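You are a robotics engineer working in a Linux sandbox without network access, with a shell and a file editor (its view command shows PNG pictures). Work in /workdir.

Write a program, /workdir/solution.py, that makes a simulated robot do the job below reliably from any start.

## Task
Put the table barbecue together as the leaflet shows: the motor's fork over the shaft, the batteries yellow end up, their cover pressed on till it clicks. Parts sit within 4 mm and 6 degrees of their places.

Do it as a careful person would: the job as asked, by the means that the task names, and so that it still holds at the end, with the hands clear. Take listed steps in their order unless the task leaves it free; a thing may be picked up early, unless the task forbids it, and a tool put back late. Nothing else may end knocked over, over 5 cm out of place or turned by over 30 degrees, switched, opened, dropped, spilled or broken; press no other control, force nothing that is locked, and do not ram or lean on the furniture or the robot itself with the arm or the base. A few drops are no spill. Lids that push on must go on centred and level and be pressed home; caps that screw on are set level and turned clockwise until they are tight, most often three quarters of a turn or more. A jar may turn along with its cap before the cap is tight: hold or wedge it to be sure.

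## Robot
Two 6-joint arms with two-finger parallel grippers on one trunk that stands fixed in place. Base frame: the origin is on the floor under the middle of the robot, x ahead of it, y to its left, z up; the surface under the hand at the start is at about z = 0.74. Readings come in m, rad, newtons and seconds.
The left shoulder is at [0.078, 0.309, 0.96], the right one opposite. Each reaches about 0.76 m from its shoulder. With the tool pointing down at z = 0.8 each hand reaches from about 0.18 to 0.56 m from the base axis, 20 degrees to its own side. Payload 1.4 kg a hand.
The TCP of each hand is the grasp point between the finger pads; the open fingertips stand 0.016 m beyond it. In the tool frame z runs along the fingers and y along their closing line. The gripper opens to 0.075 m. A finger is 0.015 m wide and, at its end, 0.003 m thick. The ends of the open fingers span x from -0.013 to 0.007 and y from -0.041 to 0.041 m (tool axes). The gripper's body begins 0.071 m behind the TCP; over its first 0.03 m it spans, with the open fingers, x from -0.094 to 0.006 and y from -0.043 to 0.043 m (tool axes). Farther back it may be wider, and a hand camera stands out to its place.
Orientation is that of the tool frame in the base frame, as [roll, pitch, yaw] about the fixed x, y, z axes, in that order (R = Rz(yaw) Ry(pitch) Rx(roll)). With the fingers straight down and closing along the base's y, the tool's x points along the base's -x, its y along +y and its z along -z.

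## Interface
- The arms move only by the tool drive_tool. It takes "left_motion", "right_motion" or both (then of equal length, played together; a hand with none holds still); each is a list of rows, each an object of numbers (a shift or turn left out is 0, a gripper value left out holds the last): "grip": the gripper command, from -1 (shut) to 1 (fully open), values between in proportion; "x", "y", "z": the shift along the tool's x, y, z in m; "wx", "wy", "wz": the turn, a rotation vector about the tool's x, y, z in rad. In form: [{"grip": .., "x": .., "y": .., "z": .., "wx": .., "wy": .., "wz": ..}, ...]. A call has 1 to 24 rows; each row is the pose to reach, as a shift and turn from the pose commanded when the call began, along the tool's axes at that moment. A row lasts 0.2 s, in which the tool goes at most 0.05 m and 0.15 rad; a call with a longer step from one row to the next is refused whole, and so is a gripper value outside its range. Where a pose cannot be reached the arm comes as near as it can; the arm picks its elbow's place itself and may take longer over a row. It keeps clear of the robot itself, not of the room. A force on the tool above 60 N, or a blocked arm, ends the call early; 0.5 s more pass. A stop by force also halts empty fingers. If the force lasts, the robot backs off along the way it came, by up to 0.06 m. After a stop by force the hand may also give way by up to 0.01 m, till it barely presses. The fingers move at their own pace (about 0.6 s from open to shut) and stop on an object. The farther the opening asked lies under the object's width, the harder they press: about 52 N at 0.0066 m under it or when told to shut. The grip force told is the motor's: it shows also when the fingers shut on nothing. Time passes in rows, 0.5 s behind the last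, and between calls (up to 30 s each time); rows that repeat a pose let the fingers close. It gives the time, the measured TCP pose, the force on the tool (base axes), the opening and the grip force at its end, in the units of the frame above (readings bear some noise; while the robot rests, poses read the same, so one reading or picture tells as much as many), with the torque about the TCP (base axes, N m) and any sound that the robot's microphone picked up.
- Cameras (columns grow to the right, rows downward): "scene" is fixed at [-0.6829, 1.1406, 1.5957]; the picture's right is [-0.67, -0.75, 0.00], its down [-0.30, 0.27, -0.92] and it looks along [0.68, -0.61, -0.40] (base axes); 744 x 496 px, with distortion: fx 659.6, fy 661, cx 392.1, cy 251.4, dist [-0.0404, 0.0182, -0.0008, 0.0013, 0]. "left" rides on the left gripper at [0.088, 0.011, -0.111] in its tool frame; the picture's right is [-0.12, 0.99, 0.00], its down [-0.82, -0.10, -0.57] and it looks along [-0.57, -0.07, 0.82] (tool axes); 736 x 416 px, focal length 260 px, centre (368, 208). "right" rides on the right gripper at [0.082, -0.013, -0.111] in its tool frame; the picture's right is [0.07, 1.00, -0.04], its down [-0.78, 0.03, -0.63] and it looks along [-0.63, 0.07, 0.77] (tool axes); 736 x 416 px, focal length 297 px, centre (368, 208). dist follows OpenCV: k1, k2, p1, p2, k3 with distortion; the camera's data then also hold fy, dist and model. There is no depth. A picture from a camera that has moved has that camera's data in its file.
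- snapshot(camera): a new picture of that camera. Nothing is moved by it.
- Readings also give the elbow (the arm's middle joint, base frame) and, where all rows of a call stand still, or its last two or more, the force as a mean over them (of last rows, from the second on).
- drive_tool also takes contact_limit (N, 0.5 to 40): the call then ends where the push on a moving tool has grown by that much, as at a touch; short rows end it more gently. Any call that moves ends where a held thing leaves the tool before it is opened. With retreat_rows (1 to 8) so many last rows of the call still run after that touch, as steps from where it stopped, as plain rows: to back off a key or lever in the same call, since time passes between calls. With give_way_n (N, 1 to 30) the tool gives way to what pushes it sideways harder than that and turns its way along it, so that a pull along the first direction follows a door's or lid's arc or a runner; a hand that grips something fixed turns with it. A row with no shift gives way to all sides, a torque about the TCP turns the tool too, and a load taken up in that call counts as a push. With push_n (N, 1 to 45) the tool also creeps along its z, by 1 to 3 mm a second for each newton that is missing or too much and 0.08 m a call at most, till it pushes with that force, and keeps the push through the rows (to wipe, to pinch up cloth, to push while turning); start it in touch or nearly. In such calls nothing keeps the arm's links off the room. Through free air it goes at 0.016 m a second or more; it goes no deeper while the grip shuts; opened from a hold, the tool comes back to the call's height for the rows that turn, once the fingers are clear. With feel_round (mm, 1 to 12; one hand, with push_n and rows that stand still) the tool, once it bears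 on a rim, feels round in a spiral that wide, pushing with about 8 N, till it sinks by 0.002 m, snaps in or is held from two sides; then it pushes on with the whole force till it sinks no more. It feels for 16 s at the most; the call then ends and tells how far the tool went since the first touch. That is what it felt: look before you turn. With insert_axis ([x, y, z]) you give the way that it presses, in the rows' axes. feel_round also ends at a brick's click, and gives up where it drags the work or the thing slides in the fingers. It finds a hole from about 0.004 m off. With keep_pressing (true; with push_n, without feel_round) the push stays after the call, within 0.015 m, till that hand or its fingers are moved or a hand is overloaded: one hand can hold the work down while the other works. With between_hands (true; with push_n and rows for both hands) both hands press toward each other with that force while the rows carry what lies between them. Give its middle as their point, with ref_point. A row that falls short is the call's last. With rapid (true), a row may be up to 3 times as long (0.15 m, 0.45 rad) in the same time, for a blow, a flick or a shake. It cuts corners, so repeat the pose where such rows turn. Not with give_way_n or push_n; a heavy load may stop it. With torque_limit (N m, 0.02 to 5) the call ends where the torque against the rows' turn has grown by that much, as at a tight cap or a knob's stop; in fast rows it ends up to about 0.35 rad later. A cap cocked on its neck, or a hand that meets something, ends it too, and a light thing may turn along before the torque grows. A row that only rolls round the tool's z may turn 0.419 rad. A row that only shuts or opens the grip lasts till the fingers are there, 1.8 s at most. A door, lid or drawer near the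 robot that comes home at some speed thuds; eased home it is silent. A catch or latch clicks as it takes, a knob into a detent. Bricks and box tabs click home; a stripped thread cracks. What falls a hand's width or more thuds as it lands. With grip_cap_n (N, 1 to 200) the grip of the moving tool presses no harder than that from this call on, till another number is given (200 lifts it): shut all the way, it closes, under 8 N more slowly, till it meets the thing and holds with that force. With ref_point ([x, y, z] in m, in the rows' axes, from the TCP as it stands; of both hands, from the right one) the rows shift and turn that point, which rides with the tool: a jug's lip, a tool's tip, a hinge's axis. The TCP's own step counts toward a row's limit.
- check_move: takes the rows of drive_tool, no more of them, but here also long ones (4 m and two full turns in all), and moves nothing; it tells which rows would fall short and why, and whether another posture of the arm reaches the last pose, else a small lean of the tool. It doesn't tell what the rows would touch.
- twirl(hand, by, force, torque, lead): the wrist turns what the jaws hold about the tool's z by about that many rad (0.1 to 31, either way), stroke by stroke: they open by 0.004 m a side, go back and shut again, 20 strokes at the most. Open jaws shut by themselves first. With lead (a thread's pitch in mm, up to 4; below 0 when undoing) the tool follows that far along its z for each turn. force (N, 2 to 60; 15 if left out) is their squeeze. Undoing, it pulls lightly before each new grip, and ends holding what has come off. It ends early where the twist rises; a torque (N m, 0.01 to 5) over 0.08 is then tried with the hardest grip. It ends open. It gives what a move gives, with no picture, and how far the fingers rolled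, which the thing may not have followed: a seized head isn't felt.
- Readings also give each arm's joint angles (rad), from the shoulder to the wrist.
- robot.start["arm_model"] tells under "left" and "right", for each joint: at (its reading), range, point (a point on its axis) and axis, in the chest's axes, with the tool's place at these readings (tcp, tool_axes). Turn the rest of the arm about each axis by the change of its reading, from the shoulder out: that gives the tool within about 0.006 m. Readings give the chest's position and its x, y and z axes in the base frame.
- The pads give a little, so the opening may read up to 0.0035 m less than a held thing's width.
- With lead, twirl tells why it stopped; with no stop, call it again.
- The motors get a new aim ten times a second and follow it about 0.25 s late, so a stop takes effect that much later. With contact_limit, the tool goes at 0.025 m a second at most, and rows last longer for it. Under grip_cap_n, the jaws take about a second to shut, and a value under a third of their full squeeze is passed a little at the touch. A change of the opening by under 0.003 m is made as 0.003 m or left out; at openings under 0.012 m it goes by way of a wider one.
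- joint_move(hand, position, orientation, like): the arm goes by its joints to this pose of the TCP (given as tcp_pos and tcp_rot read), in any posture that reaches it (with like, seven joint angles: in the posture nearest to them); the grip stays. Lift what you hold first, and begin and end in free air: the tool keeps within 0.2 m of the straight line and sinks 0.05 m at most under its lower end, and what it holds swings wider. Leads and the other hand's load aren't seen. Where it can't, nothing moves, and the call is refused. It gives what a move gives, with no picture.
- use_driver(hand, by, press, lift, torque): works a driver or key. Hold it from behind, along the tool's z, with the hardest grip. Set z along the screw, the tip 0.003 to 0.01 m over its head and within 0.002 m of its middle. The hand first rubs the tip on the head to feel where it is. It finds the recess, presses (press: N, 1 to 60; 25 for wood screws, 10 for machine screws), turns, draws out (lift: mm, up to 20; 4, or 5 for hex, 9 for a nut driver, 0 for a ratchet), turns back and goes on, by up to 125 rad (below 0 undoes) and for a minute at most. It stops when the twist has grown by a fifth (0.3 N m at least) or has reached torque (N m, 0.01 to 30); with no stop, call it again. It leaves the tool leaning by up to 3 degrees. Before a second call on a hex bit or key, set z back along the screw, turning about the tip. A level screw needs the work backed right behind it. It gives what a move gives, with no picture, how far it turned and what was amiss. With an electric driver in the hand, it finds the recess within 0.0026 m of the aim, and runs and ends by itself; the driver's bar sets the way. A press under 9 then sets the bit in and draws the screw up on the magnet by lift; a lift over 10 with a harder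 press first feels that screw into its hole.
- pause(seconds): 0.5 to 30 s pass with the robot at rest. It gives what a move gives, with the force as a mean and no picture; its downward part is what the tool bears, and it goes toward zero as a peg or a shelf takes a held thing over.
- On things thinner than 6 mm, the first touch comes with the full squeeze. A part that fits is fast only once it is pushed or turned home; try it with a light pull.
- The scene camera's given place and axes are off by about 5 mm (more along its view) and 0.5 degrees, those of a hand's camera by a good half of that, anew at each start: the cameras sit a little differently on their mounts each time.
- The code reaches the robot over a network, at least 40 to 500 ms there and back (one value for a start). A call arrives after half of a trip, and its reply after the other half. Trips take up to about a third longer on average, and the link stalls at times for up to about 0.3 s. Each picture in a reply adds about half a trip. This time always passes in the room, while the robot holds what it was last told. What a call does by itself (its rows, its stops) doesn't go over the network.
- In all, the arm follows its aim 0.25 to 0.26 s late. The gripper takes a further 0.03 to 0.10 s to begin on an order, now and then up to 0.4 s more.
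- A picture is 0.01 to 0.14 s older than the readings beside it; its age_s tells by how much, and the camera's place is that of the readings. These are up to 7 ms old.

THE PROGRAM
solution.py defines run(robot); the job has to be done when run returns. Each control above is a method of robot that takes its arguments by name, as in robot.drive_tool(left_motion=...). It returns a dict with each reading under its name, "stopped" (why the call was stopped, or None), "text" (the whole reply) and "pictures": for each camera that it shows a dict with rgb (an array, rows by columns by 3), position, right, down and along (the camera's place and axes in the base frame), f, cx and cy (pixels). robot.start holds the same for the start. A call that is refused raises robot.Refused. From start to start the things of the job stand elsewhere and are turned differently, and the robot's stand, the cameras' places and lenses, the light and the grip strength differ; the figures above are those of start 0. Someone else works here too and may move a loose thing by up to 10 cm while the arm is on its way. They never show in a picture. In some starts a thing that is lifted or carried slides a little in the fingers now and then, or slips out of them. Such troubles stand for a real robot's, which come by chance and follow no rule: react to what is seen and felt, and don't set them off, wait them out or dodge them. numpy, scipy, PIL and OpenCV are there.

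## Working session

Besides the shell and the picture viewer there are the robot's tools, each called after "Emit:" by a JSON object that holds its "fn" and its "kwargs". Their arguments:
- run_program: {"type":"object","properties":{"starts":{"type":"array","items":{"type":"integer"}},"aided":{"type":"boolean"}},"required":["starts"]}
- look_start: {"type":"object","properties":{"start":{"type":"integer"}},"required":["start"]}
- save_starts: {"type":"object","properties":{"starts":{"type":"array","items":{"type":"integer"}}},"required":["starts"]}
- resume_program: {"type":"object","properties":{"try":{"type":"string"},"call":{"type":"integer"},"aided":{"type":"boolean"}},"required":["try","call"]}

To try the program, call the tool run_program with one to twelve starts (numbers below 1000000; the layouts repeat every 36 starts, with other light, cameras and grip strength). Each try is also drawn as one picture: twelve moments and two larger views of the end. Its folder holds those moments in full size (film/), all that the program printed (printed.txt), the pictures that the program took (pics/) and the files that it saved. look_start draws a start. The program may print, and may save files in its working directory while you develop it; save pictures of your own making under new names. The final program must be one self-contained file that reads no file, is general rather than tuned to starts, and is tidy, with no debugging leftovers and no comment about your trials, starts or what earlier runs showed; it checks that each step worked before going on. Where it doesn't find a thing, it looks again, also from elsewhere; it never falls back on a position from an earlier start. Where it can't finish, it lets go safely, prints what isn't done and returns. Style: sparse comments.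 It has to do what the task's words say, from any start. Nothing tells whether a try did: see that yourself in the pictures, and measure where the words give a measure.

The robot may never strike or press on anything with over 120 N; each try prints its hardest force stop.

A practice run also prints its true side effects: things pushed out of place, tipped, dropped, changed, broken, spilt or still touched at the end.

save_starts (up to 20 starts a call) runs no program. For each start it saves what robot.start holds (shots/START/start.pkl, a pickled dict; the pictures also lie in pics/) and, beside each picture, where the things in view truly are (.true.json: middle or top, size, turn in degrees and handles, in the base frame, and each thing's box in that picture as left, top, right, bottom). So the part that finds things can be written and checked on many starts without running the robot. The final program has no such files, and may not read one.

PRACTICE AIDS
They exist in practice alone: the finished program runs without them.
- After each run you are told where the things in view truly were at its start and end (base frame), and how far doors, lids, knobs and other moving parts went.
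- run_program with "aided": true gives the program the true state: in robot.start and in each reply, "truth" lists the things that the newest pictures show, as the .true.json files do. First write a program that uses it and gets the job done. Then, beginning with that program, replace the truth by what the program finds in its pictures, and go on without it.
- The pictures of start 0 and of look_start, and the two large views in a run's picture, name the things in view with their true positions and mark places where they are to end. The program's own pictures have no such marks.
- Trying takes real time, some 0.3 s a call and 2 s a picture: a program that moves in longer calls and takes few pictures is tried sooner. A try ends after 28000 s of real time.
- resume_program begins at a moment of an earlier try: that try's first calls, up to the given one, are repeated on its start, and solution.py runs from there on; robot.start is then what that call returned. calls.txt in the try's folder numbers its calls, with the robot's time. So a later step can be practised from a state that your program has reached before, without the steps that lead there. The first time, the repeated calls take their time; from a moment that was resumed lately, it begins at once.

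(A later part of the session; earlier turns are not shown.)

```bash
cd /workdir && cat src/d_arm.py
```

```text
from b_parts import *  # build: drop
from c_view import *  # build: drop


# ---------------------------------------------------------------- what is known, and how well

class Belief:
    """One Kalman filter over the kit's size, the arms' faults and all poses."""

    def __init__(self):
        self.spread, self.members = np.zeros((0, 0)), []
        self.scale = 1.0
        self.span = self.join(self, [0.025])

    def join(self, member, deviations):
        first = len(self.spread)
        self.spread = block_diag(self.spread, np.diag(np.square(deviations)))
        self.members.append(member)
        return slice(first, len(self.spread))

    def correct(self, change):
        self.scale *= 1 + change[0]

    def fade(self, span, share, deviations):
        """Keeps a share of what is known about some states and adds new doubt."""
        self.spread[span] *= share
        self.spread[:, span] *= share
        self.spread[span, span] += np.diag(np.square(deviations))

    def update(self, slope, noise, information, pull):
        shared = self.spread @ slope.T
        gain = shared @ inv(np.eye(6) + information @ (slope @ shared + noise))
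        self.spread -= gain @ information @ shared.T
        self.spread = (self.spread + self.spread.T) / 2
        change = gain @ pull
        for member in self.members:
            member.correct(change[member.span])


class Frame:
    """An estimated pose, fixed to a parent frame or to the room."""

    def __init__(self, belief, parent, local, deviations):
        self.belief, self.parent, self.local = belief, parent, local
        self.span = belief.join(self, deviations)

    @property
    def at(self):
        return self.local if self.parent is None else self.parent.at @ self.local

    def correct(self, change):
        self.local = nudged(self.local, change)

    def slope(self):
        """How the pose in the room follows from the filter's states."""
        slope, axes = np.zeros((6, len(self.belief.spread))), np.eye(3)
        if self.parent is not None:
            axes = self.parent.at[:3, :3]
            slope = lever(axes @ self.local[:3, 3]) @ self.parent.slope()
        slope[:, self.span] += both(axes)
        return slope

    def attach(self, parent, at, deviations):
        self.parent, self.local = parent, inv(parent.at) @ at
        self.belief.fade(self.span, 0, deviations)

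    def loosen(self, deviations):
        self.belief.fade(self.span, 1, deviations)


class Thing(Frame):
    def __init__(self, kind, parent, local, deviations):
        super().__init__(parent.belief, parent, local, deviations)
        self.kind, self.fallen, self.tried, self.origins = kind, False, [], []

    @property
    def body(self):
        """The shape, and the map from its nominal axes into the room."""
        return self.kind.shape, self.at @ pose(np.eye(3) * self.belief.scale)

    def rides_on(self, frame):
        return (frame in (self, self.parent)
                or isinstance(self.parent, Thing) and self.parent.rides_on(frame))


# ---------------------------------------------------------------- the arms

LIMITS = np.array([[-2.5, -1.535, -1.33, -3.106, -1.535, -2.059],
                   [2.5, 2.059, 1.483, -0.035, 1.535, 2.059]])
INNER_LIMITS = LIMITS + [[0.05, 0.05, 0.2, 0.05, 0.05, 0.03], [-0.03] * 6]
SHOULDER, UPPER_ARM = np.array([0.02, 0, 0]), np.array([0, 0, 0.264])
FOREARM, WRIST = np.array([0.245, 0, 0.06]), np.array([0, 0, -0.074])
HAND = np.array([0.044, 0, 0.1663])
WIDEST = 0.075
PAD = 0.0075  # from the TCP to the middle of the pads' ends

# Joint offsets and gains, sag, the foot's shift and tilt, the tool's, and a rest that drifts.
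DRIFT = sigmas(0.7, 0.7, 0.8, 0.15, 0.15, 0.15)
FAULTS = np.r_[0.02, 0.015, 0.02, 0.03, 0.03, 0.03, [0.005] * 6, 0.002, 0.003, 0.012, 0.012,
               0.007, 0.007, 0.004, 0.01, 0.01, 0.001, 0.001, 0.001, 0.005, 0.005, DRIFT]


def finger_sections():
    """Rings of corners along a finger, with its pad at y = 0."""
    rings = []
    for z, thick in ((15, 2.6), (-14.5, 6.3), (-52.6, 19.4), (-66, 19.4)):
        near, far = 6.3 + 0.067 * (15 - z), -7.3 - 0.667 * (15 - z)
        rings.append([(near, 0, z), (near, thick, z), (far, thick, z), (far, 0, z)])
    return np.array(rings)


def gripper_shape(width):
    body = box(-94, 8, -56, 56, -100, -63).corners
    solids = [Solid(body[:4], body[4:], np.zeros((0, 2, 4)))]
    for side in SIDES:
        rings = (finger_sections() + [0, width / MM / 2, 0]) * [1, side, 1]
        tip = [(rings[0, 0], rings[0, 3]), (rings[0, 0], rings[0, 1])]
        for k, (a, b) in enumerate(zip(rings, rings[1:])):
            edges = ([(a[1], b[1]), (a[3], b[3])] + tip)[:4 - 2 * k]
            solids.append(Solid(a, b, with_radius(np.reshape(edges, (-1, 2, 3)))))
    return Shape(solids, step=1.5)


def finger_balls():
    rings, balls = finger_sections()[::-1], []
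    for z in (14, 8, 2, -5, -13, -22, -32, -43, -55):
        near, far, thick = (np.interp(z, rings[:, 0, 2], values)
                            for values in (rings[:, 0, 0], rings[:, 2, 0], rings[:, 1, 1]))
        count = round((near - far) / (thick + 3))
        balls += [(x, thick / 2, z, thick / 2)
                  for x in np.linspace(far + thick / 2, near - thick / 2, max(count, 3))]
    return np.array(balls + [(-68, 9, -58, 10), (-86, 9, -64, 10)]) * MM


FINGER_BALLS = finger_balls()
HAND_BALLS = MM * np.array(
    [(x, y, -79, 18) for x in (-8, -32, -56, -80) for y in (-30, 0, 30)]
    + [(-44, 0, z, 35) for z in (-115, -155, -195)] + [(-85, 0, -112, 22)]
    + [(x, 0, -121, 9) for x in (5, 28, 50, 72)])


def camera_pose(picture):
    u, _, v = np.linalg.svd(np.c_[picture["right"], picture["down"], picture["along"]])
    return pose(u @ v, picture["position"])


class Arm:
    """One arm. `reading` and `command` are in the robot's own terms, `at` is the true pose."""

    def __init__(self, robot, belief, side):
        self.robot, self.belief, self.side = robot, belief, side
        self.foot = np.array([0.06, 0.3 if side == "left" else -0.3, 0.96])
        self.faults = np.zeros(len(FAULTS))
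        self.span = belief.join(self, FAULTS)
        self.angles, self.droop, self.miss = np.zeros((3, 6))
        self.held, self.held_width, self.clicked = None, 0, False
        self.note(robot.start)
        self.command = self.aim = self.reading
        self.in_step, self.finger_views = False, 0
        picture = robot.start["pictures"].get(side) or robot.snapshot(camera=side)["pictures"][side]
        self.mount = inv(self.reading) @ camera_pose(picture)
        self.camera = Frame(belief, self, self.mount, sigmas(3, 3, 3.5, 0.3, 0.3, 0.3))

    # kinematics

    def joints_for(self, readings):
        """Joint angles for tool poses, and how much room is left to the nearest limit."""
        wrist = readings[..., :3, 3] - readings[..., :3, :3] @ HAND - self.foot
        swing = np.arctan2(wrist[..., 1], wrist[..., 0])
        m = rz(-swing) @ readings[..., :3, :3] @ DOWN
        tip = np.arctan2(m[..., 0, 2], m[..., 2, 2])
        out = np.hypot(wrist[..., 0], wrist[..., 1]) - SHOULDER[0] - WRIST[2] * np.sin(tip)
        up = wrist[..., 2] - WRIST[2] * np.cos(tip)
        a, b, span = norm(UPPER_ARM), norm(FOREARM), np.hypot(out, up)
        bend = np.arccos(np.clip((span ** 2 - a * a - b * b) / (2 * a * b), -1, 1))
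        lean = np.arctan2(out, up) - np.arctan2(b * np.sin(bend), a + b * np.cos(bend))
        elbow = bend - np.arctan2(FOREARM[0], FOREARM[2])
        angles = np.stack([swing, lean, elbow, tip - lean - elbow,
                           -np.arcsin(m[..., 1, 2].clip(-1, 1)),
                           np.arctan2(m[..., 1, 0], m[..., 1, 1])], -1)
        spare = np.minimum(angles - LIMITS[0], LIMITS[1] - angles).min(-1)
        return angles, np.minimum(spare, 7 * (a + b - span))

    def links(self, angles):
        """The places of shoulder, elbow and both wrist joints, the joints' axes and the tool."""
        swing, tips = rz(angles[..., 0]), np.cumsum(angles[..., 1:4], -1)
        frames = [swing] + [swing @ ry(tips[..., k]) for k in range(3)]
        steps = [m @ link for m, link in zip(frames, (SHOULDER, UPPER_ARM, FOREARM, WRIST))]
        places = self.foot + np.cumsum(np.stack(steps, -2), -2)
        tool = frames[3] @ rx(angles[..., 4]) @ rz(angles[..., 5]) @ DOWN
        axes = np.stack([swing[..., 2]] + [swing[..., 1]] * 3 + [frames[3][..., 0], -tool[..., 2]], -2)
        return places, axes, pose(tool, places[..., 3, :] + tool @ HAND)

    def sensitivity(self, angles):
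        """The twist of the tool for one unit of each fault."""
        places, axes, tool = self.links(angles)
        foot = np.broadcast_to(self.foot, places[..., :1, :].shape)
        pivots = np.concatenate([foot, places, places[..., 3:, :]], -2)
        tcp, own = tool[..., None, :3, 3], tool[..., :3, :3].mT
        room = np.broadcast_to(np.eye(3), own.shape)

        def turning(axis, pivot):
            return np.concatenate([np.cross(axis, tcp - pivot), axis], -1)

        def sliding(axis):
            return np.concatenate([axis, 0 * axis], -1)

        masses = np.concatenate([(places[..., :2, :] + places[..., 1:3, :]) / 2, places[..., 3:, :],
                                 apply(tool, [[-0.044, 0, -0.11]])], -2)
        weights = np.triu(np.tile([11.8, 8.8, 7.8, 6.9], (4, 1)))
        moments = weights @ masses - weights.sum(1)[:, None] * places
        torques = (np.cross(UP, moments) * axes[..., 1:5, :]).sum(-1, keepdims=True)
        joints = turning(axes, pivots)
        return np.concatenate([joints, joints * angles[..., None], joints[..., 1:5, :] * torques,
                               sliding(room), turning(room[..., :2, :], foot),
                               sliding(own), turning(own[..., :2, :], tcp),
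                               sliding(room), turning(room, tcp)], -2).mT

    def reading_for(self, tools):
        readings = tools
        for _ in range(3):
            readings = nudged(tools, -self.sensitivity(self.joints_for(readings)[0]) @ self.faults)
        return readings

    def solve(self, tools):
        return self.joints_for(self.reading_for(tools))

    def hand_balls(self, width):
        """Balls that fill the hand, as rows of x, y, z and a radius in the tool's axes."""
        finger = FINGER_BALLS + [0, width / 2, 0, 0]
        camera = [[*apply(self.mount, [x, 0, -0.013]), 0.018] for x in (-0.01, 0.01)]
        return np.r_[finger, finger * [1, -1, 1, 1], HAND_BALLS, camera]

    def balls(self, angles, width):
        """Centres and radii of the balls of hand and forearm, and the true tool pose."""
        places, axes, tool = self.links(angles)
        tool, hand = nudged(tool, self.sensitivity(angles) @ self.faults), self.hand_balls(width)
        shares = np.linspace(0, 1, 6)[:, None]
        forearm = places[..., 1:2, :] * (1 - shares) + places[..., 2:3, :] * shares
        drive = places[..., 3:, :] + 0.07 * axes[..., 4:5, :]
        return (np.concatenate([apply(tool, hand[:, :3]), drive, forearm], -2),
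                np.r_[hand[:, 3], [0.045] * 7], tool)

    # as a member of the filter

    @property
    def at(self):
        return nudged(self.reading, self.effects @ self.faults)

    def correct(self, change):
        self.faults = self.faults + change

    def slope(self):
        slope = np.zeros((6, len(self.belief.spread)))
        slope[:, self.span] = self.effects
        return slope

    def stand_at(self, reading):
        angles = self.joints_for(reading)[0]
        kept = np.exp(-norm(angles - self.angles) / 0.8)
        self.belief.fade(slice(self.span.stop - 6, self.span.stop), kept,
                         DRIFT * np.sqrt(1 - kept ** 2))
        self.faults[-6:] *= kept
        self.reading, self.angles, self.effects = reading, angles, self.sensitivity(angles)

    # motion

    def note(self, reply):
        self.reply = reply
        axes = Rotation.from_euler("xyz", reply[f"{self.side}_tcp_rot"]).as_matrix()
        self.stand_at(pose(axes, reply[f"{self.side}_tcp_pos"]))
        self.width = reply[f"{self.side}_gripper_width"]
        self.force = np.array(reply[f"{self.side}_contact_force"])  # dev
        self.clicked |= any(sound in str(reply.get("heard")) for sound in ("snap", "click"))

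    def hold(self, thing):
        self.held, self.held_width, self.clicked = thing, self.width, False

    def drive(self, readings, opening=None):
        """Runs through poses, one a row."""
        for first in range(0, len(readings), 24):
            goals = np.asarray(readings[first:first + 24])
            rows = [dict(zip(("x", "y", "z", "wx", "wy", "wz"), row))
                    for row in twist_between(np.eye(4), inv(self.command) @ goals).tolist()]
            if opening is not None:
                rows[0]["grip"] = float(np.clip(2 * opening / WIDEST - 1, -1, 1))
            self.note(self.robot.drive_tool(**{f"{self.side}_motion": rows}))
            self.command = goals[-1]
            stopped = self.reply["stopped"] or "out of reach" in self.reply["text"]
            if stopped:
                self.command, self.in_step = self.reading, False
            if self.held and self.width < 0.4 * self.held_width:
                raise Lost(self.held)
            if stopped:
                raise Trouble(f"the {self.side} arm was stopped")

    def move(self, tool, step=0.012):
        """Goes straight to a true pose, and notes by how much it has missed it."""
        self.aim, wanted = tool, self.reading_for(tool)
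        way = twist_between(self.command, nudged(wanted, -self.droop))
        count = int(max(norm(way[:3]) / step, norm(way[3:]) / 0.08)) + 1
        shares = np.r_[np.arange(1, count), count - 0.25, count] / count
        self.drive(nudged(self.command, shares[:, None] * way))
        self.miss = twist_between(wanted, self.reading)

    def trim(self):
        """Lets later moves make up for the last miss, as far as it is more than mere scatter."""
        size = norm(self.miss[:3])
        self.droop = self.droop + self.miss * (0.3 + 0.55 * size ** 2 / (size ** 2 + 0.0015 ** 2))
        self.miss = np.zeros(6)

    def follow(self, path, pace):
        """Goes along a path of joint angles, starting and ending gently."""
        path, self.droop = np.r_[[self.joints_for(self.command)[0]], path[1:]], np.zeros(6)
        tools = self.links(path)[2]
        steps = twist_between(tools[:-1], tools[1:])
        rows = np.maximum(norm(steps[:, :3], axis=1) / 0.05, norm(steps[:, 3:], axis=1) / 0.15)
        done = np.r_[0, np.cumsum(rows + 1e-6)]
        count = int(done[-1] / pace) + 4
        speeds = np.minimum(np.minimum(np.arange(count) + 1, count - np.arange(count)) / 3, 1)
        wanted = np.cumsum(speeds) / speeds.sum() * done[-1]
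        angles = np.stack([np.interp(wanted, done, joint) for joint in path.T], -1)
        self.drive(self.links(angles)[2])
        self.miss = twist_between(self.command, self.reading)

    def fall_in_step(self):
        """After a stop the commanded pose is not known exactly; a joint move sets it anew."""
        try:
            self.note(self.robot.joint_move(
                hand=self.side, position=self.command[:3, 3].tolist(),
                orientation=Rotation.from_matrix(self.command[:3, :3]).as_euler("xyz").tolist(),
                like=self.reply[f"{self.side}_joint angles"]))
            self.in_step = True
        except self.robot.Refused:
            self.command = self.reading
        self.miss = twist_between(self.command, self.reading)

    def push(self, force):
        self.note(self.robot.drive_tool(**{f"{self.side}_motion": [{}] * 8}, push_n=force))
        self.command, self.in_step = self.reading, False

    def jaws(self, opening):
        self.drive([self.command] * 2, opening)
```

```bash
cd /workdir && cat src/e_room.py
```

```text
from d_arm import *  # build: drop


# ---------------------------------------------------------------- seeing and moving in the room

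TRUNK = Shape([box(-150, 148, -430, 430, 830, 897), box(-90, 50, -60, 60, 0, 1700)]
              + [rod((60, s * 300, 897), (60, s * 300, 1000), 52) for s in SIDES], step=100)
STANDING = sigmas(1, 1, 0.3, 0.15, 0.15, 1)
PUSHED = sigmas(7, 7, 0, 0, 0, 4)
RATTLED = sigmas(1, 1, 0.3, 0.7, 0.2, 0.4)
JOLTED = sigmas(2, 2, 3, 2, 2, 2)


class Room:
    """The things on the table as the cameras see them, and the arms among them."""

    def __init__(self, robot):
        self.robot, self.belief, self.things = robot, Belief(), []
        self.table = Frame(self.belief, None, shift(z=0.74), sigmas(0, 0, 8, 0, 0, 0))
        self.arms = [Arm(robot, self.belief, side) for side in HANDS]
        self.scene, self.unknown = None, 0.0

    @property
    def scale(self):
        return self.belief.scale

    @property
    def level(self):
        return self.table.at[2, 3]

    def other(self, arm):
        return self.arms[arm is self.arms[0]]

    def all(self, kind):
        return [thing for thing in self.things if thing.kind is kind]

    def add(self, kind, at, deviations):
        """Takes note of a thing on the table, and of what it holds if it is a rack."""
        thing = Thing(kind, self.table, inv(self.table.at) @ at, deviations)
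        self.things += [thing] + [Thing(part, thing, shift(*np.multiply(place, MM * self.scale)), loose)
                                  for part, place, loose in STOCK.get(kind, ())]
        return thing

    # seeing

    def look(self, arm=None):
        """A new picture from a hand, or from the scene camera, without the robot in it."""
        name = arm.side if arm else "scene"
        picture = self.robot.snapshot(camera=name)["pictures"][name]
        if arm:
            arm.stand_at(camera_pose(picture) @ inv(arm.mount))
        elif self.scene is None:
            self.scene = Frame(self.belief, None, camera_pose(picture), sigmas(8, 8, 8, .5, .5, .5))
        frame = arm.camera if arm else self.scene
        view = View(picture, frame.at)
        view.frame, view.reading = frame, arm and arm.reading
        if arm:
            gripper = gripper_shape(arm.width)
            if arm.finger_views < 4 and arm.width > 0.05 and not arm.held:
                self.find_fingers(arm, view, gripper)
            for hull in gripper.hulls:
                view.blank(apply(arm.at, hull), 16 if hull[:, 2].max() < -0.05 else 3)
        for hull in TRUNK.hulls:
            view.blank(hull)
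        for seen in [self.other(arm)] if arm else self.arms:
            centres, radii, _ = seen.balls(seen.angles, seen.width)
            upper = np.linspace(*seen.links(seen.angles)[0][:2], 7)
            view.blank_balls(np.r_[centres, upper], np.r_[radii, [0.04] * 7] + 0.012)
        return view

    def find_fingers(self, arm, view, gripper):
        """The fingers' outline tells how the camera truly sits on the hand."""
        slope = arm.slope() - lever(arm.at[:3, 3] - view.eye) @ arm.camera.slope()
        noise = np.diag(sigmas(0.3, 0.3, 0.3, 0.3, 0.3, 0.3) ** 2)
        fit = fit_shape(view, gripper, arm.at, slope @ self.belief.spread @ slope.T + noise, 1)
        if fit.over(0.4):
            self.accept(view, arm, fit, slope, noise)
            arm.finger_views += 1

    def restored(self, view):
        """The view, with its camera placed by all that is known now."""
        if view.reading is not None:
            view.frame.parent.stand_at(view.reading)
        view.camera = view.frame.at
        return view

    def end_on(self, view, thing):
        """A hand's own camera cannot tell how deep the shaft lies in its fingers."""
        return thing.kind is SHAFT and thing.parent is view.frame.parent

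    def expect(self, view, thing):
        """How the thing's pose in the picture follows from the states, and the picture's noise."""
        self.restored(view)
        sight = thing.at[:3, 3] - view.eye
        slope = thing.slope() - lever(sight) @ view.frame.slope()
        slope[:3, 0] -= sight
        blur = 0.1 * MM + 0.25 * norm(sight) / view.f
        blind = both(thing.parent.at[:3, :3]) * sigmas(8, 0, 8, 0, 4, 0) * self.end_on(view, thing)
        return slope, np.diag([blur] * 3 + [blur / thing.kind.shape.extent] * 3) ** 2 + blind @ blind.T

    def accept(self, view, frame, fit, slope, noise):
        surprise = twist_between(frame.at, fit.at)
        noise = noise + np.diag(np.repeat(0.08 * norm(surprise.reshape(2, 3), axis=1), 3)) ** 2
        self.belief.update(slope, noise, fit.information, fit.information @ surprise + fit.pull)
        view.camera = view.frame.at

    def whole(self, thing, riders):
        into = inv(thing.body[1])
        return thing.kind.shape.joined([(t.kind.shape, into @ t.body[1]) for t in riders])

    def fit(self, view, thing, tries=20, doubt=np.zeros(6)):
        """Fits a thing, and with the trough the parts that sit snugly on it."""
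        slope, noise = self.expect(view, thing)
        extra = both(thing.parent.at[:3, :3]) * doubt
        spread = slope @ self.belief.spread @ slope.T + noise + extra @ extra.T
        snug = [t for t in self.things
                if thing.kind is TROUGH and t.kind in (REST, MOTOR, COVER) and t.rides_on(thing)]
        others = [t.body for t in self.things if t is not thing and t not in snug]
        return fit_shape(view, self.whole(thing, snug), thing.at, spread, self.scale, others, tries)

    def observe(self, view, thing, doubt=None, tries=20):
        """Corrects the belief by the thing's edges. With `doubt` it may have moved that far.
        Tells whether the thing was seen, or None if the picture cannot show it."""
        fit, plain = self.fit(view, thing, tries), thing.kind.plain
        if fit.length < 50:
            return None
        for widening, least in ((1, plain), (2.5, plain + 0.12)) if doubt is not None else ():
            moved = self.fit(view, thing, 100 if fit.score > 0.55 else 500, widening * doubt)
            if (moved.over(max(least, fit.score + 0.02 + 15 / fit.length))
                    and moved.evidence > 1.1 * fit.evidence):
                thing.loosen(widening * doubt)
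                fit = moved
            if fit.over(plain):
                break
        if fit.over(plain):
            self.accept(view, thing, fit, *self.expect(view, thing))
        return fit.over(plain)

    def track(self, view, thing):
        """Observes a thing that may have moved a little, and first what it rests on."""
        doubt = PUSHED + JOLTED * thing.fallen
        if self.end_on(view, thing):
            return self.observe(view, thing)
        if thing.parent in self.arms:
            self.mind_slide(view, thing, -0.012 * UP)
            doubt = sigmas(2, 0.2, 2, 0.3, 0.16 / thing.kind.shape.extent, 0.3)
        elif isinstance(thing.parent, Thing):
            self.track(view, thing.parent)
            doubt = RATTLED
        thing.loosen(0.05 * doubt)
        return self.observe(view, thing, doubt)

    def choose(self, views, thing, poses, tries, doubt=np.zeros(6)):
        """Moves a thing to the one of the poses that the pictures bear out clearly better, if any."""
        choices, gains = [thing.local, *(inv(thing.parent.at) @ poses)], []
        for thing.local in choices:
            gains.append(sum(self.fit(view, thing, tries, doubt).evidence for view in views))
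        print('  slide', np.array(gains).round())  # dev
        gains[0] += 12 + 0.05 * abs(gains[0])
        thing.local = choices[np.argmax(gains)]
        return np.argmax(gains)

    def mind_slide(self, view, thing, way, tries=4):
        """Notes how far along a way the thing has slid, if it has."""
        z = thing.at[2, 3]  # dev
        if self.choose([view], thing, pose(position=np.linspace(way / 8, way, 8)) @ thing.at, tries):
            note(f'slid{(z - thing.at[2, 3]) / MM:.0f}')  # dev
            thing.loosen(sigmas(0.7, 0, 1, 0, 0.5, 0))

    def mind_jolt(self, views, thing):
        """Notes if a thing lies askew, or beside where it is thought to be."""
        poses = [self.fit(view, thing, 200, widening * JOLTED).at for view in views for widening in (1, 2.5)]
        if self.choose(views, thing, poses, 10, JOLTED / 4):
            thing.loosen(JOLTED)

    def mind_twins(self, views, thing):
        """Turns a thing round in the belief if the pictures show it the other way round."""
        def evidence(view, local):
            thing.local = local
            if thing.kind is not BATTERY:
                return self.fit(view, thing).evidence
            ends = apply(thing.body[1], [[0, 0, 0.039], [0, 0, 0.008]])
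            axis, sight = thing.at[:3, 2], unit(self.restored(view).eye - ends[0])
            facing = sight - axis * (axis @ sight)
            yellow = view.lab[view.index(view.project(ends + 0.012 * unit(facing))[0])][:, 2]
            return (yellow[0] - yellow[1]) * view.shows(ends).all() * (norm(facing) > 0.4)

        doubted = thing.kind is BATTERY or thing.fallen
        choices = [thing.local @ twin for twin in [np.eye(4)] + thing.kind.twins
                   if doubted or twin[2, 2] > 0]
        if len(choices) > 1:
            gains = np.array([sum(evidence(view, local) for view in views) for local in choices])
            print('  twins', thing.kind.name, gains)  # dev
            gains[0] += 12
            thing.local = choices[gains.argmax()]

    # moving

    def gap(self, centres, radii, bodies):
        """The least distance of each set of balls from the table and the bodies."""
        gaps = centres[..., 2] - self.level - self.unknown + 0.003 * (radii < 0.002)
        for shape, placement in bodies:
            gaps = np.minimum(gaps, shape.distance(apply(inv(placement), centres), radii + 0.025))
        return (gaps - radii).min(-1)

    def clearance(self, arm, angles, width, load=None, ignore=()):
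        """For each posture, the least gap between the arm with its load and everything else."""
        centres, radii, tool = arm.balls(angles, width)
        own = np.arange(len(radii) - 7)
        least = (TRUNK.distance(centres, radii + 0.05) - radii)[..., own[:-2]].min(-1) - 0.022
        if load is not None:
            own = np.r_[own, len(radii) + np.arange(len(load))]
            centres = np.concatenate([centres, apply(tool, load)], -2)
            radii = np.r_[radii, np.zeros(len(load))]
        bodies = [t.body for t in self.things if t is not arm.held and t not in ignore]
        least = np.minimum(least, self.gap(centres, radii, bodies + [(TRUNK, np.eye(4))]))

        shoulder, elbow = np.split(arm.links(angles)[0][..., :2, :], 2, -2)
        offsets, along = centres[..., own, :] - shoulder, unit(elbow - shoulder)
        nearest = (offsets * along).sum(-1, keepdims=True).clip(0, 0.264) * along
        return np.minimum(least, (norm(offsets - nearest, axis=-1) - radii[own] - 0.04).min(-1))

    def load_of(self, arm):
        return arm.held and apply(arm.held.local, arm.held.kind.shape.probes * self.scale)

    def gap_between_arms(self, arm, angles):
        def balls(one, at):
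            centres, radii, tool = one.balls(at, one.width)
            big = (radii > 0.008) | (np.arange(len(radii)) % 6 == 0)
            load = np.zeros((0, 3)) if one.held is None else self.load_of(one)[::4]
            return (np.concatenate([centres[..., big, :], apply(tool, load)], -2),
                    np.r_[radii[big], np.full(len(load), 0.01)])

        other = self.other(arm)
        (a, ra), (b, rb) = balls(arm, angles), balls(other, other.angles)
        return (norm(a[..., None, :] - b, axis=-1) - ra[:, None] - rb).min((-1, -2))

    def detours(self, arm, goal):
        """Paths of joint angles to a pose: the straight one, then up, over and down, ever wider."""
        ends = np.array([arm.command, arm.reading_for(goal)])
        legs = arm.joints_for(shift(z=np.arange(0, 0.4, 0.0125)) @ ends[:, None])[0]
        legs[:, 1:] = legs[:, 1:].clip(*INNER_LIMITS)
        level = np.rint((ends[:, 2, 3].max() - ends[:, 2, 3]) / 0.0125).astype(int)
        shapes = [((0, 0), 0)] + [(level + rise, 0) for rise in range(0, 16, 3)]
        chance = np.random.default_rng(0)
        for width in np.linspace(0.1, 0.6, 150):
            bulge = width * (chance.normal(size=6) - [0, 0.5, 0.8, 0, 0, 0])
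            shapes.append((chance.integers(0, level + 10), bulge))
        for (up, down), bulge in shapes:
            first, last = legs[0, :up + 1], legs[1, :down + 1][::-1]
            count = int((np.abs(first[-1] - last[0]) + 3 * np.abs(bulge)).max() / 0.04) + 2
            share = np.linspace(0, 1, count)[1:-1, None]
            over = first[-1] + share * (last[0] - first[-1]) + np.sin(np.pi * share) * bulge
            path = np.r_[first, over.clip(*INNER_LIMITS), last]
            outward = ((arm.links(path)[0][:, 3] - arm.foot) * rz(path[:, 0])[..., 0]).sum(1)
            if outward.min() > min(0.09, *outward[[0, -1]]) - 0.01:
                yield path

    def route(self, arm, goal):
        """The first path that keeps clear of everything, or else the one that does so best."""
        best = -1, None
        for path in self.detours(arm, goal):
            gaps = np.minimum(self.clearance(arm, path, arm.width, self.load_of(arm)),
                              self.gap_between_arms(arm, path) - 0.02)
            gone = np.r_[0, np.cumsum(norm(np.diff(path, axis=0), axis=1))]
            wanted = np.minimum(np.minimum(gaps[0] + 0.02 * gone, 0.02),
                                gaps[-1] + 0.02 * (gone[-1] - gone)) - 0.002
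            share = ((gaps + 0.003) / (wanted.clip(0) + 0.003))[gaps < wanted].min(initial=1)
            if share > best[0]:
                best = share, path
            if share > 0.85:
                break
        if -1 < best[0] < 0.8: self.tight(arm, *best)  # dev
        return best[1] if best[0] > 0.45 else None

    def travel(self, arm, goal, opening=None):
        path = self.route(arm, goal)
        if path is None:
            raise Trouble(f"the {arm.side} arm finds no free way")
        arm.follow(path, pace=0.6 if arm.held else 0.85)
        if not arm.in_step or norm(arm.miss[:3]) > (0.012 if arm.held else 0.005):
            arm.fall_in_step()
        if opening is not None and abs(opening - arm.width) > 0.004:
            arm.jaws(opening)

    def leanings(self, arm, tools):
        """The poses, leant ever more from or toward the shoulder."""
        leans = np.array([0, 0.05, -0.05, 0.1, -0.1, 0.2, -0.2, 0.35])
        axis = np.cross(tools[..., :3, 3] - arm.foot, UP)
        return nudged(tools, np.multiply.outer(leans, np.concatenate([0 * axis, unit(axis)], -1)))

    def within_reach(self, arm, tool):
        tools = self.leanings(arm, tool)
        return tools[np.argmax(arm.solve(tools)[1].clip(None, 0.01))]

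    def stand_off(self, arm, tool, distance, opening):
        """A pose about that far behind the given one, in reach and with room for the jaws."""
        if distance < 0.01:
            return shift(z=distance) @ tool
        back, up = combinations(distance * np.array([1, 0.7, 0.4]), distance * np.arange(5) / 3)
        tools = self.leanings(arm, shift(z=up) @ tool @ shift(z=-back)).reshape(-1, 4, 4)
        angles, spare = arm.solve(tools)
        cost = (norm(twist_between(tools[0], tools) * np.repeat([1, 0.15], 3), axis=1)
                + 20 * (distance / 6 - self.clearance(arm, angles, opening)).clip(0)
                + 20 * (0.03 - spare).clip(0))
        return tools[cost.argmin()]

    def hover(self, arm, tool):
        """Stands the open hand off from a pose, so that its camera sees what is there."""
        self.travel(arm, self.stand_off(arm, tool, 0.06, 0.065), 0.065)

    def park(self, arm):
        angles = np.array([np.sign(arm.foot[1]) * 0.7, 0.1, -0.1, -0.2, 0, 0])
        if np.abs(arm.angles - angles).max() > 0.25:
            self.travel(arm, arm.links(angles)[2])

    def visit(self, arm, target, heading, elevation, distance):
        """Brings a hand's camera to look at a point, as nearly as it can from the given side."""
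        radial = np.arctan2(*(target - arm.foot)[1::-1])
        yaw, pitch, far = combinations(radial + np.arange(-2.1, 2.2, 0.3), np.arange(-0.3, 1.3, 0.2),
                                       (1, 1.25, 1.5, 2, 2.6, 3.4))
        axes = rz(yaw) @ ry(-pitch) @ DOWN
        sight = arm.mount[:3, :3] @ rx(0.25)[:, 2]
        tools = pose(axes, target - axes @ arm.mount[:3, 3] - distance * far[:, None] * (axes @ sight))
        cost = norm(axes @ sight - rz(heading) @ ry(elevation)[:, 0], axis=1) + 0.6 * far
        angles, spare = arm.solve(tools)
        order = [k for k in np.argsort(cost) if spare[k] > 0.06][:60]
        free = (self.clearance(arm, angles[order], WIDEST, self.load_of(arm)) > 0.024) \
            & (self.gap_between_arms(arm, angles[order]) > 0.045)
        if not free.any():
            raise Trouble(f"the {arm.side} camera has no place to look from")
        self.travel(arm, tools[order][free][0], None if arm.held else WIDEST)
        return self.look(arm)
```

```bash
cd /workdir && cat src/f_find.py
```

```text
from e_room import *  # build: drop


# ---------------------------------------------------------------- the table from above

CELL, MAP_CORNER, MAP_SIZE = 0.004, np.array([0.05, -0.95]), (260, 450)


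def cells(points):
    whole = np.rint((points[..., :2] - MAP_CORNER) / CELL).astype(np.int32)
    return whole.clip(0, np.subtract(MAP_SIZE, 1))


def patch(image, points, value):
    cv2.fillConvexPoly(image, cv2.convexHull(cells(points)[:, ::-1].astype(np.int32)), value)


def least_on(image, poses, points):
    """For each pose, the map's least value under the points."""
    least = np.full(len(poses), np.inf)
    for point in points:
        least = np.minimum(least, image[tuple(cells(poses[:, :2, :3] @ point + poses[:, :2, 3]).T)])
    return least


def footprint(points, spacing=0.014):
    """The lowest of the points over each small square."""
    points = points[np.argsort(points[:, 2])]
    return points[np.unique(np.rint(points[:, :2] / spacing), axis=0, return_index=True)[1]]


# ---------------------------------------------------------------- finding things

KIT = (TROUGH, SPIT_RACK, GRATE, REST_RACK, LEAFLETS[0], MOTOR, GUARD, CRADLE, COVER, BATTERY, BATTERY)
LOOKOUTS = np.array([(-0.75, 0.1, -0.1, -0.12, 0, 0), (-0.65, 0.12, -0.1, -0.1, 0, 1.8),
                     (-0.35, 0.62, -0.75, -0.15, 0, 0), (-0.05, -0.03, 0.2, -0.08, 0, 0),
                     (0.3, 0.62, -0.75, -0.15, 0, 0), (0.85, 0.12, -0.1, -0.1, 0, -1.75)])


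def distinct(poses, merits, shape, count):
    """The best of the poses, leaving out those that are much like a better one."""
    poses, chosen = poses[np.argsort(-merits)], []
    while len(poses) and len(chosen) < count:
        chosen.append(poses[0])
        poses = poses[norm(poses[:, :3, 3] - poses[0, :3, 3], axis=1)
                      + shape.extent * norm(poses[:, :3, :3] - poses[0, :3, :3], axis=(1, 2)) > 0.022]
    return np.array(chosen)


class Finder(Room):
    """Searches pictures for things whose places are not known."""

    def look_round(self, aside=0.0):
        """Pictures of the whole table, from both hands and the scene camera."""
        views = []
        for arm in self.arms:
            self.park(self.other(arm))
            mirror = np.sign(arm.foot[1])
            for angles in (LOOKOUTS + [0, 0, 0, 0, 0, aside]) * [mirror, 1, 1, 1, 1, mirror]:
                self.travel(arm, arm.links(angles)[2], None if arm.held else 0.004)
                views.append(self.look(arm))
        return views + [self.look()]

    def look_at(self, target, distance, sides=(0.8, -0.8)):
        """Pictures of a place from several sides, by the hand that is nearer or empty."""
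        arm = min(self.arms, key=lambda one: norm(target - one.foot) + 0.2 * bool(one.held))
        self.park(self.other(arm))
        radial = np.arctan2(*(target - arm.foot)[1::-1])
        return [self.visit(arm, target, radial + side, 1.0, distance) for side in sides]

    def unexplained(self, view, known):
        """The part of a picture that shows neither the robot nor one of the known things."""
        clear = self.restored(view).clear.copy()
        for thing in known:
            for hull in thing.kind.shape.hulls:
                view.blank(apply(thing.body[1], hull), 1)
        clear, view.clear = view.clear, clear
        return clear

    def places(self, kind, lie=np.eye(4), centre=(0, 0), radius=2.0):
        """Level poses all over the table or a part of it, close enough for a search."""
        step = np.interp(kind.shape.extent, (0.03, 0.15, 0.2), (0.006, 0.012, 0.016))
        period = kind.period if abs(lie[2, 2]) > 0.9 else 2 * np.pi
        x, y = combinations(np.arange(0.13, 1, step), np.arange(-0.95, 0.95, step))
        near = ((np.hypot(x - 0.06, np.abs(y) - 0.3) < 0.85)
                & (np.hypot(x - centre[0], y - centre[1]) < radius))
        spot, yaw = combinations(np.nonzero(near)[0], np.linspace(
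            0, period, int(period * kind.shape.extent / step / 1.2) + 1, endpoint=False))
        return pose(rz(yaw), np.c_[x[spot], y[spot], 0 * yaw + self.level])

    def lying(self, lie):
        return pose(lie[:3, :3], lie[:3, 3] * self.scale)

    def landings(self, kind, centre, radius):
        """Poses that a fallen part may have come to rest in, on the table or on other things."""
        ground = np.zeros(MAP_SIZE, np.float32)
        hulls = [apply(thing.body[1], hull) for thing in self.things for hull in thing.kind.shape.hulls]
        for hull in sorted(hulls, key=lambda corners: corners[:, 2].max()):
            patch(ground, hull, hull[:, 2].max() - self.level)
        slopes, poses = np.linspace(-1, 1, 41) ** 3 if kind.shape.extent > 0.1 else np.zeros(1), []
        for lie in map(self.lying, kind.lies):
            places = self.places(kind, lie, centre, radius)
            heights = np.full((len(places), len(slopes)), -1, np.float32)
            for point in footprint(apply(lie, kind.shape.probes * self.scale), 0.008):
                under = ground[tuple(cells(apply(places, [point])[:, 0]).T)]
                np.maximum(heights, under[:, None] + np.float32(point[0] * slopes - point[2]), heights)
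            best = (heights + 0.004 * np.abs(slopes)).argmin(1)
            rise = heights[np.arange(len(best)), best]
            propped = shift(z=rise) @ places @ pose(ry(np.arctan(slopes[best])))
            poses.append(np.r_[places, propped[rise > 0.002]] @ lie)
        return np.concatenate(poses)

    def candidates(self, views, known, shape, poses, doubt, count):
        """The poses that the edges in the pictures speak for most, and how much."""
        masks = [self.unexplained(view, known) for view in views]

        def merits(poses):
            total, sight = sum(sweep(view, mask, shape, poses.reshape(-1, 4, 4), self.scale)
                               for view, mask in zip(views, masks))
            return (total / np.sqrt(sight + 0.7)).reshape(poses.shape[:-2])

        def net(poses):
            """Lines that run on past a thing's ends are not its edges."""
            beyond = merits(poses @ shift(2 * shape.extent * np.array([[1], [-1]])))
            return merits(poses) - 0.8 * beyond.max(0).clip(0)

        rough = np.concatenate([merits(some) for some in np.array_split(poses, len(poses) // 10 ** 5 + 1)])
        poses = poses[np.argsort(-rough)[:8000]]
        poses = distinct(poses, net(poses), shape, 15 * count)
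        for share in (2, 1):
            trials = nudged(poses[:, None], SCATTER[:40] * share * doubt)
            poses = trials[np.arange(len(poses)), merits(trials).argmax(1)]
        poses = distinct(poses, net(poses), shape, count)
        return zip(poses, net(poses))

    def trial_fit(self, view, shape, at, doubt, tries):
        """Fits a shape near a supposed pose, without believing anything yet."""
        slope = self.table.slope() - lever(at[:3, 3] - self.restored(view).eye) @ view.frame.slope()
        slope[:3, 0] -= at[:3, 3] - view.eye
        spread = slope @ self.belief.spread @ slope.T + np.diag(doubt ** 2)
        return fit_shape(view, shape, at, spread, self.scale, [t.body for t in self.things], tries)

    def appraise(self, views, shape, at, doubt, tries=20):
        """How well the best pictures bear out a supposed pose, and the pose as they have it."""
        probes = apply(at, shape.probes * self.scale)
        sizes = [view.shows(probes).mean() * view.f / norm(at[:3, 3] - view.eye) for view in views]
        fits = [self.trial_fit(views[k], shape, at, doubt, tries) for k in np.argsort(sizes)[-5:]]
        weights = np.sqrt([fit.length for fit in fits])
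        shares = weights * [fit.score for fit in fits] / (weights.sum() + 4)
        return shares.sum(), nudged(at, twist_between(at, fits[shares.argmax()].at) * (doubt > 0))

    def find(self, views, kind, shape, poses, fallen=False, likely=()):
        """The pose that is borne out best by all the pictures, with its score."""
        known, results = self.all(kind) if fallen else self.things, []
        doubt = np.repeat([0.002, 0.003 / shape.extent], 3) * [1, 1, fallen, fallen, fallen, 1]
        found = list(self.candidates(views, known, shape, poses, doubt, 20 if fallen else 10))
        for at, merit in found + [(at, found[0][1]) for at in likely]:
            score, at = self.appraise(views, shape, at, doubt)
            results.append((score + 0.3 * merit, score, at))
        self.results = results  # dev
        print('  find', kind.name, max(results, key=lambda r: r[0])[2][:3, 3] * 1000, np.array(sorted([r[:2] for r in results])[::-1][:4]).ravel(), [round(r[1], 2) for r in results[len(found):]])  # dev
        return max(results, key=lambda result: result[0])[1:]

    def confirm(self, views, thing, tries=40):
        probes = apply(thing.body[1], thing.kind.shape.probes)
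        shares = np.array([self.restored(view).shows(probes).mean() for view in views])
        views = [views[k] for k in np.argsort(-shares) if shares[k] > 0.4]
        self.mind_twins([view for view in views if self.observe(view, thing, tries=tries)], thing)

    def find_trough(self, views):
        """The arms' faults are not known yet, so each picture is searched by itself."""
        poses = (shift(z=[[-0.03], [0], [0.03]]) @ self.places(TROUGH)).reshape(-1, 4, 4)
        fits = [(view, self.trial_fit(view, TROUGH.shape, at, PUSHED, 150)) for view in views
                for at, _ in self.candidates([view], [], TROUGH.shape, poses, PUSHED / 3, 3)]
        view, fit = max(fits, key=lambda one: one[1].score * one[1].length / (one[1].length + 500))
        if fit.over(TROUGH.plain):
            at = pose(rz(yaw_of(fit.at)), (*fit.at[:2, 3], self.level))
            trough = self.add(TROUGH, at, STANDING + 8 * PUSHED)
            self.accept(view, trough, fit, *self.expect(view, trough))
            self.confirm(views, trough, 300)
        return fit.over(TROUGH.plain)

    def find_leaflet(self, views):
        """The leaflet's size is its own. A few sizes are searched for, then those near to each."""
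        results = []
        for kinds in np.reshape(LEAFLETS, (3, 5)):
            at = self.find(views, kinds[2], kinds[2].shape, self.places(kinds[2]))[1]
            results += [(*self.appraise(views, kind.shape, at, PUSHED, 60), kind) for kind in kinds]
        score, at, kind = max(results, key=lambda result: result[0])
        print('  leaflet', np.array([r[0] for r in results]), at[:3, 3])  # dev
        if score > kind.plain:
            self.add(kind, at, STANDING)
        return score > kind.plain

    def find_new(self, views, kind, fallen=False):
        if kind is TROUGH or kind in LEAFLETS:
            return self.find_trough(views) if kind is TROUGH else self.find_leaflet(views)
        shape = kind.shape.joined([(part.shape, shift(*np.multiply(place, MM)))
                                   for part, place, _ in STOCK.get(kind, ())])
        poses = self.landings(kind, (0, 0), 2) if fallen else self.places(kind)
        score, at = self.find(views, kind, shape, poses, fallen)
        if score < kind.plain - 0.04:
            return False
        thing = self.add(kind, at, STANDING + PUSHED + JOLTED * fallen)
        thing.fallen = fallen
        self.confirm(views, thing)
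        return True

    def survey(self):
        """Finds the whole kit. Where a thing does not show, it looks again from elsewhere."""
        asides = [0.2, -0.2]
        views = self.look_round()
        for kind in KIT:
            while not (self.find_new(views, kind)
                       or not asides and len(kind.lies) > 1 and self.find_new(views, kind, True)):
                if not asides and kind in LEAFLETS:
                    break
                if not asides:
                    raise Trouble(f"the {kind.name} is not to be found")
                note(f'again:{kind.name}')  # dev
                views = views[-13:] + self.look_round(asides.pop())

    def search(self, thing, likely):
        """Looks for a thing around where it was, and then all over the table."""
        group, kind = [t for t in self.things if t.rides_on(thing)], thing.kind
        shape, centre = self.whole(thing, [t for t in group if t is not thing]), thing.at[:3, 3]
        centre = np.r_[centre[:2], self.level + 0.03]
        for arm in self.arms:
            if arm.at[2, 3] < self.level + 0.2:
                self.travel(arm, self.within_reach(arm, shift(z=self.level + 0.21 - arm.at[2, 3]) @ arm.at))
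        self.things = [t for t in self.things if t not in group]
        self.unknown = kind.shape.high[2] * (not thing.fallen)
        try:
            views = self.look_at(centre, 0.32, (0.8, 0, -0.8))
            for radius, margin in ((0.22, 0.08), (2, 0), (2, -0.04)):
                poses = (self.landings(kind, centre, min(radius, 0.6)) if thing.fallen
                         else self.places(kind, centre=centre, radius=radius))
                score, at = self.find(views, kind, shape, poses, thing.fallen, likely)
                if score > kind.plain + margin:
                    break
                views = views[:3] + self.look_round(0.2 * (len(views) > 3))
            else:
                raise Trouble(f"the {kind.name} is not to be found")
        finally:
            self.things, self.unknown = self.things + group, 0.0
        note(f'found{(twist_between(thing.at, at) / sigmas(1, 1, 1, 1, 1, 1)).round().astype(int)}')  # dev
        thing.attach(self.table, at, STANDING + PUSHED + 2 * JOLTED * thing.fallen)
        self.confirm(views, thing)
        if thing.fallen:
            thing.loosen(JOLTED)
            self.confirm(self.look_at(thing.at[:3, 3], 0.2), thing, 200)
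        if kind in (SHAFT, SPIT):
            thing.local = thing.local @ pose(rx(-np.arctan2(*thing.at[2, 1:3])))
        elif kind is BATTERY and abs(thing.at[2, 2]) < 0.9:
            thing.local = thing.local @ pose(rz(np.arctan2(*thing.at[2, 1::-1])))
```

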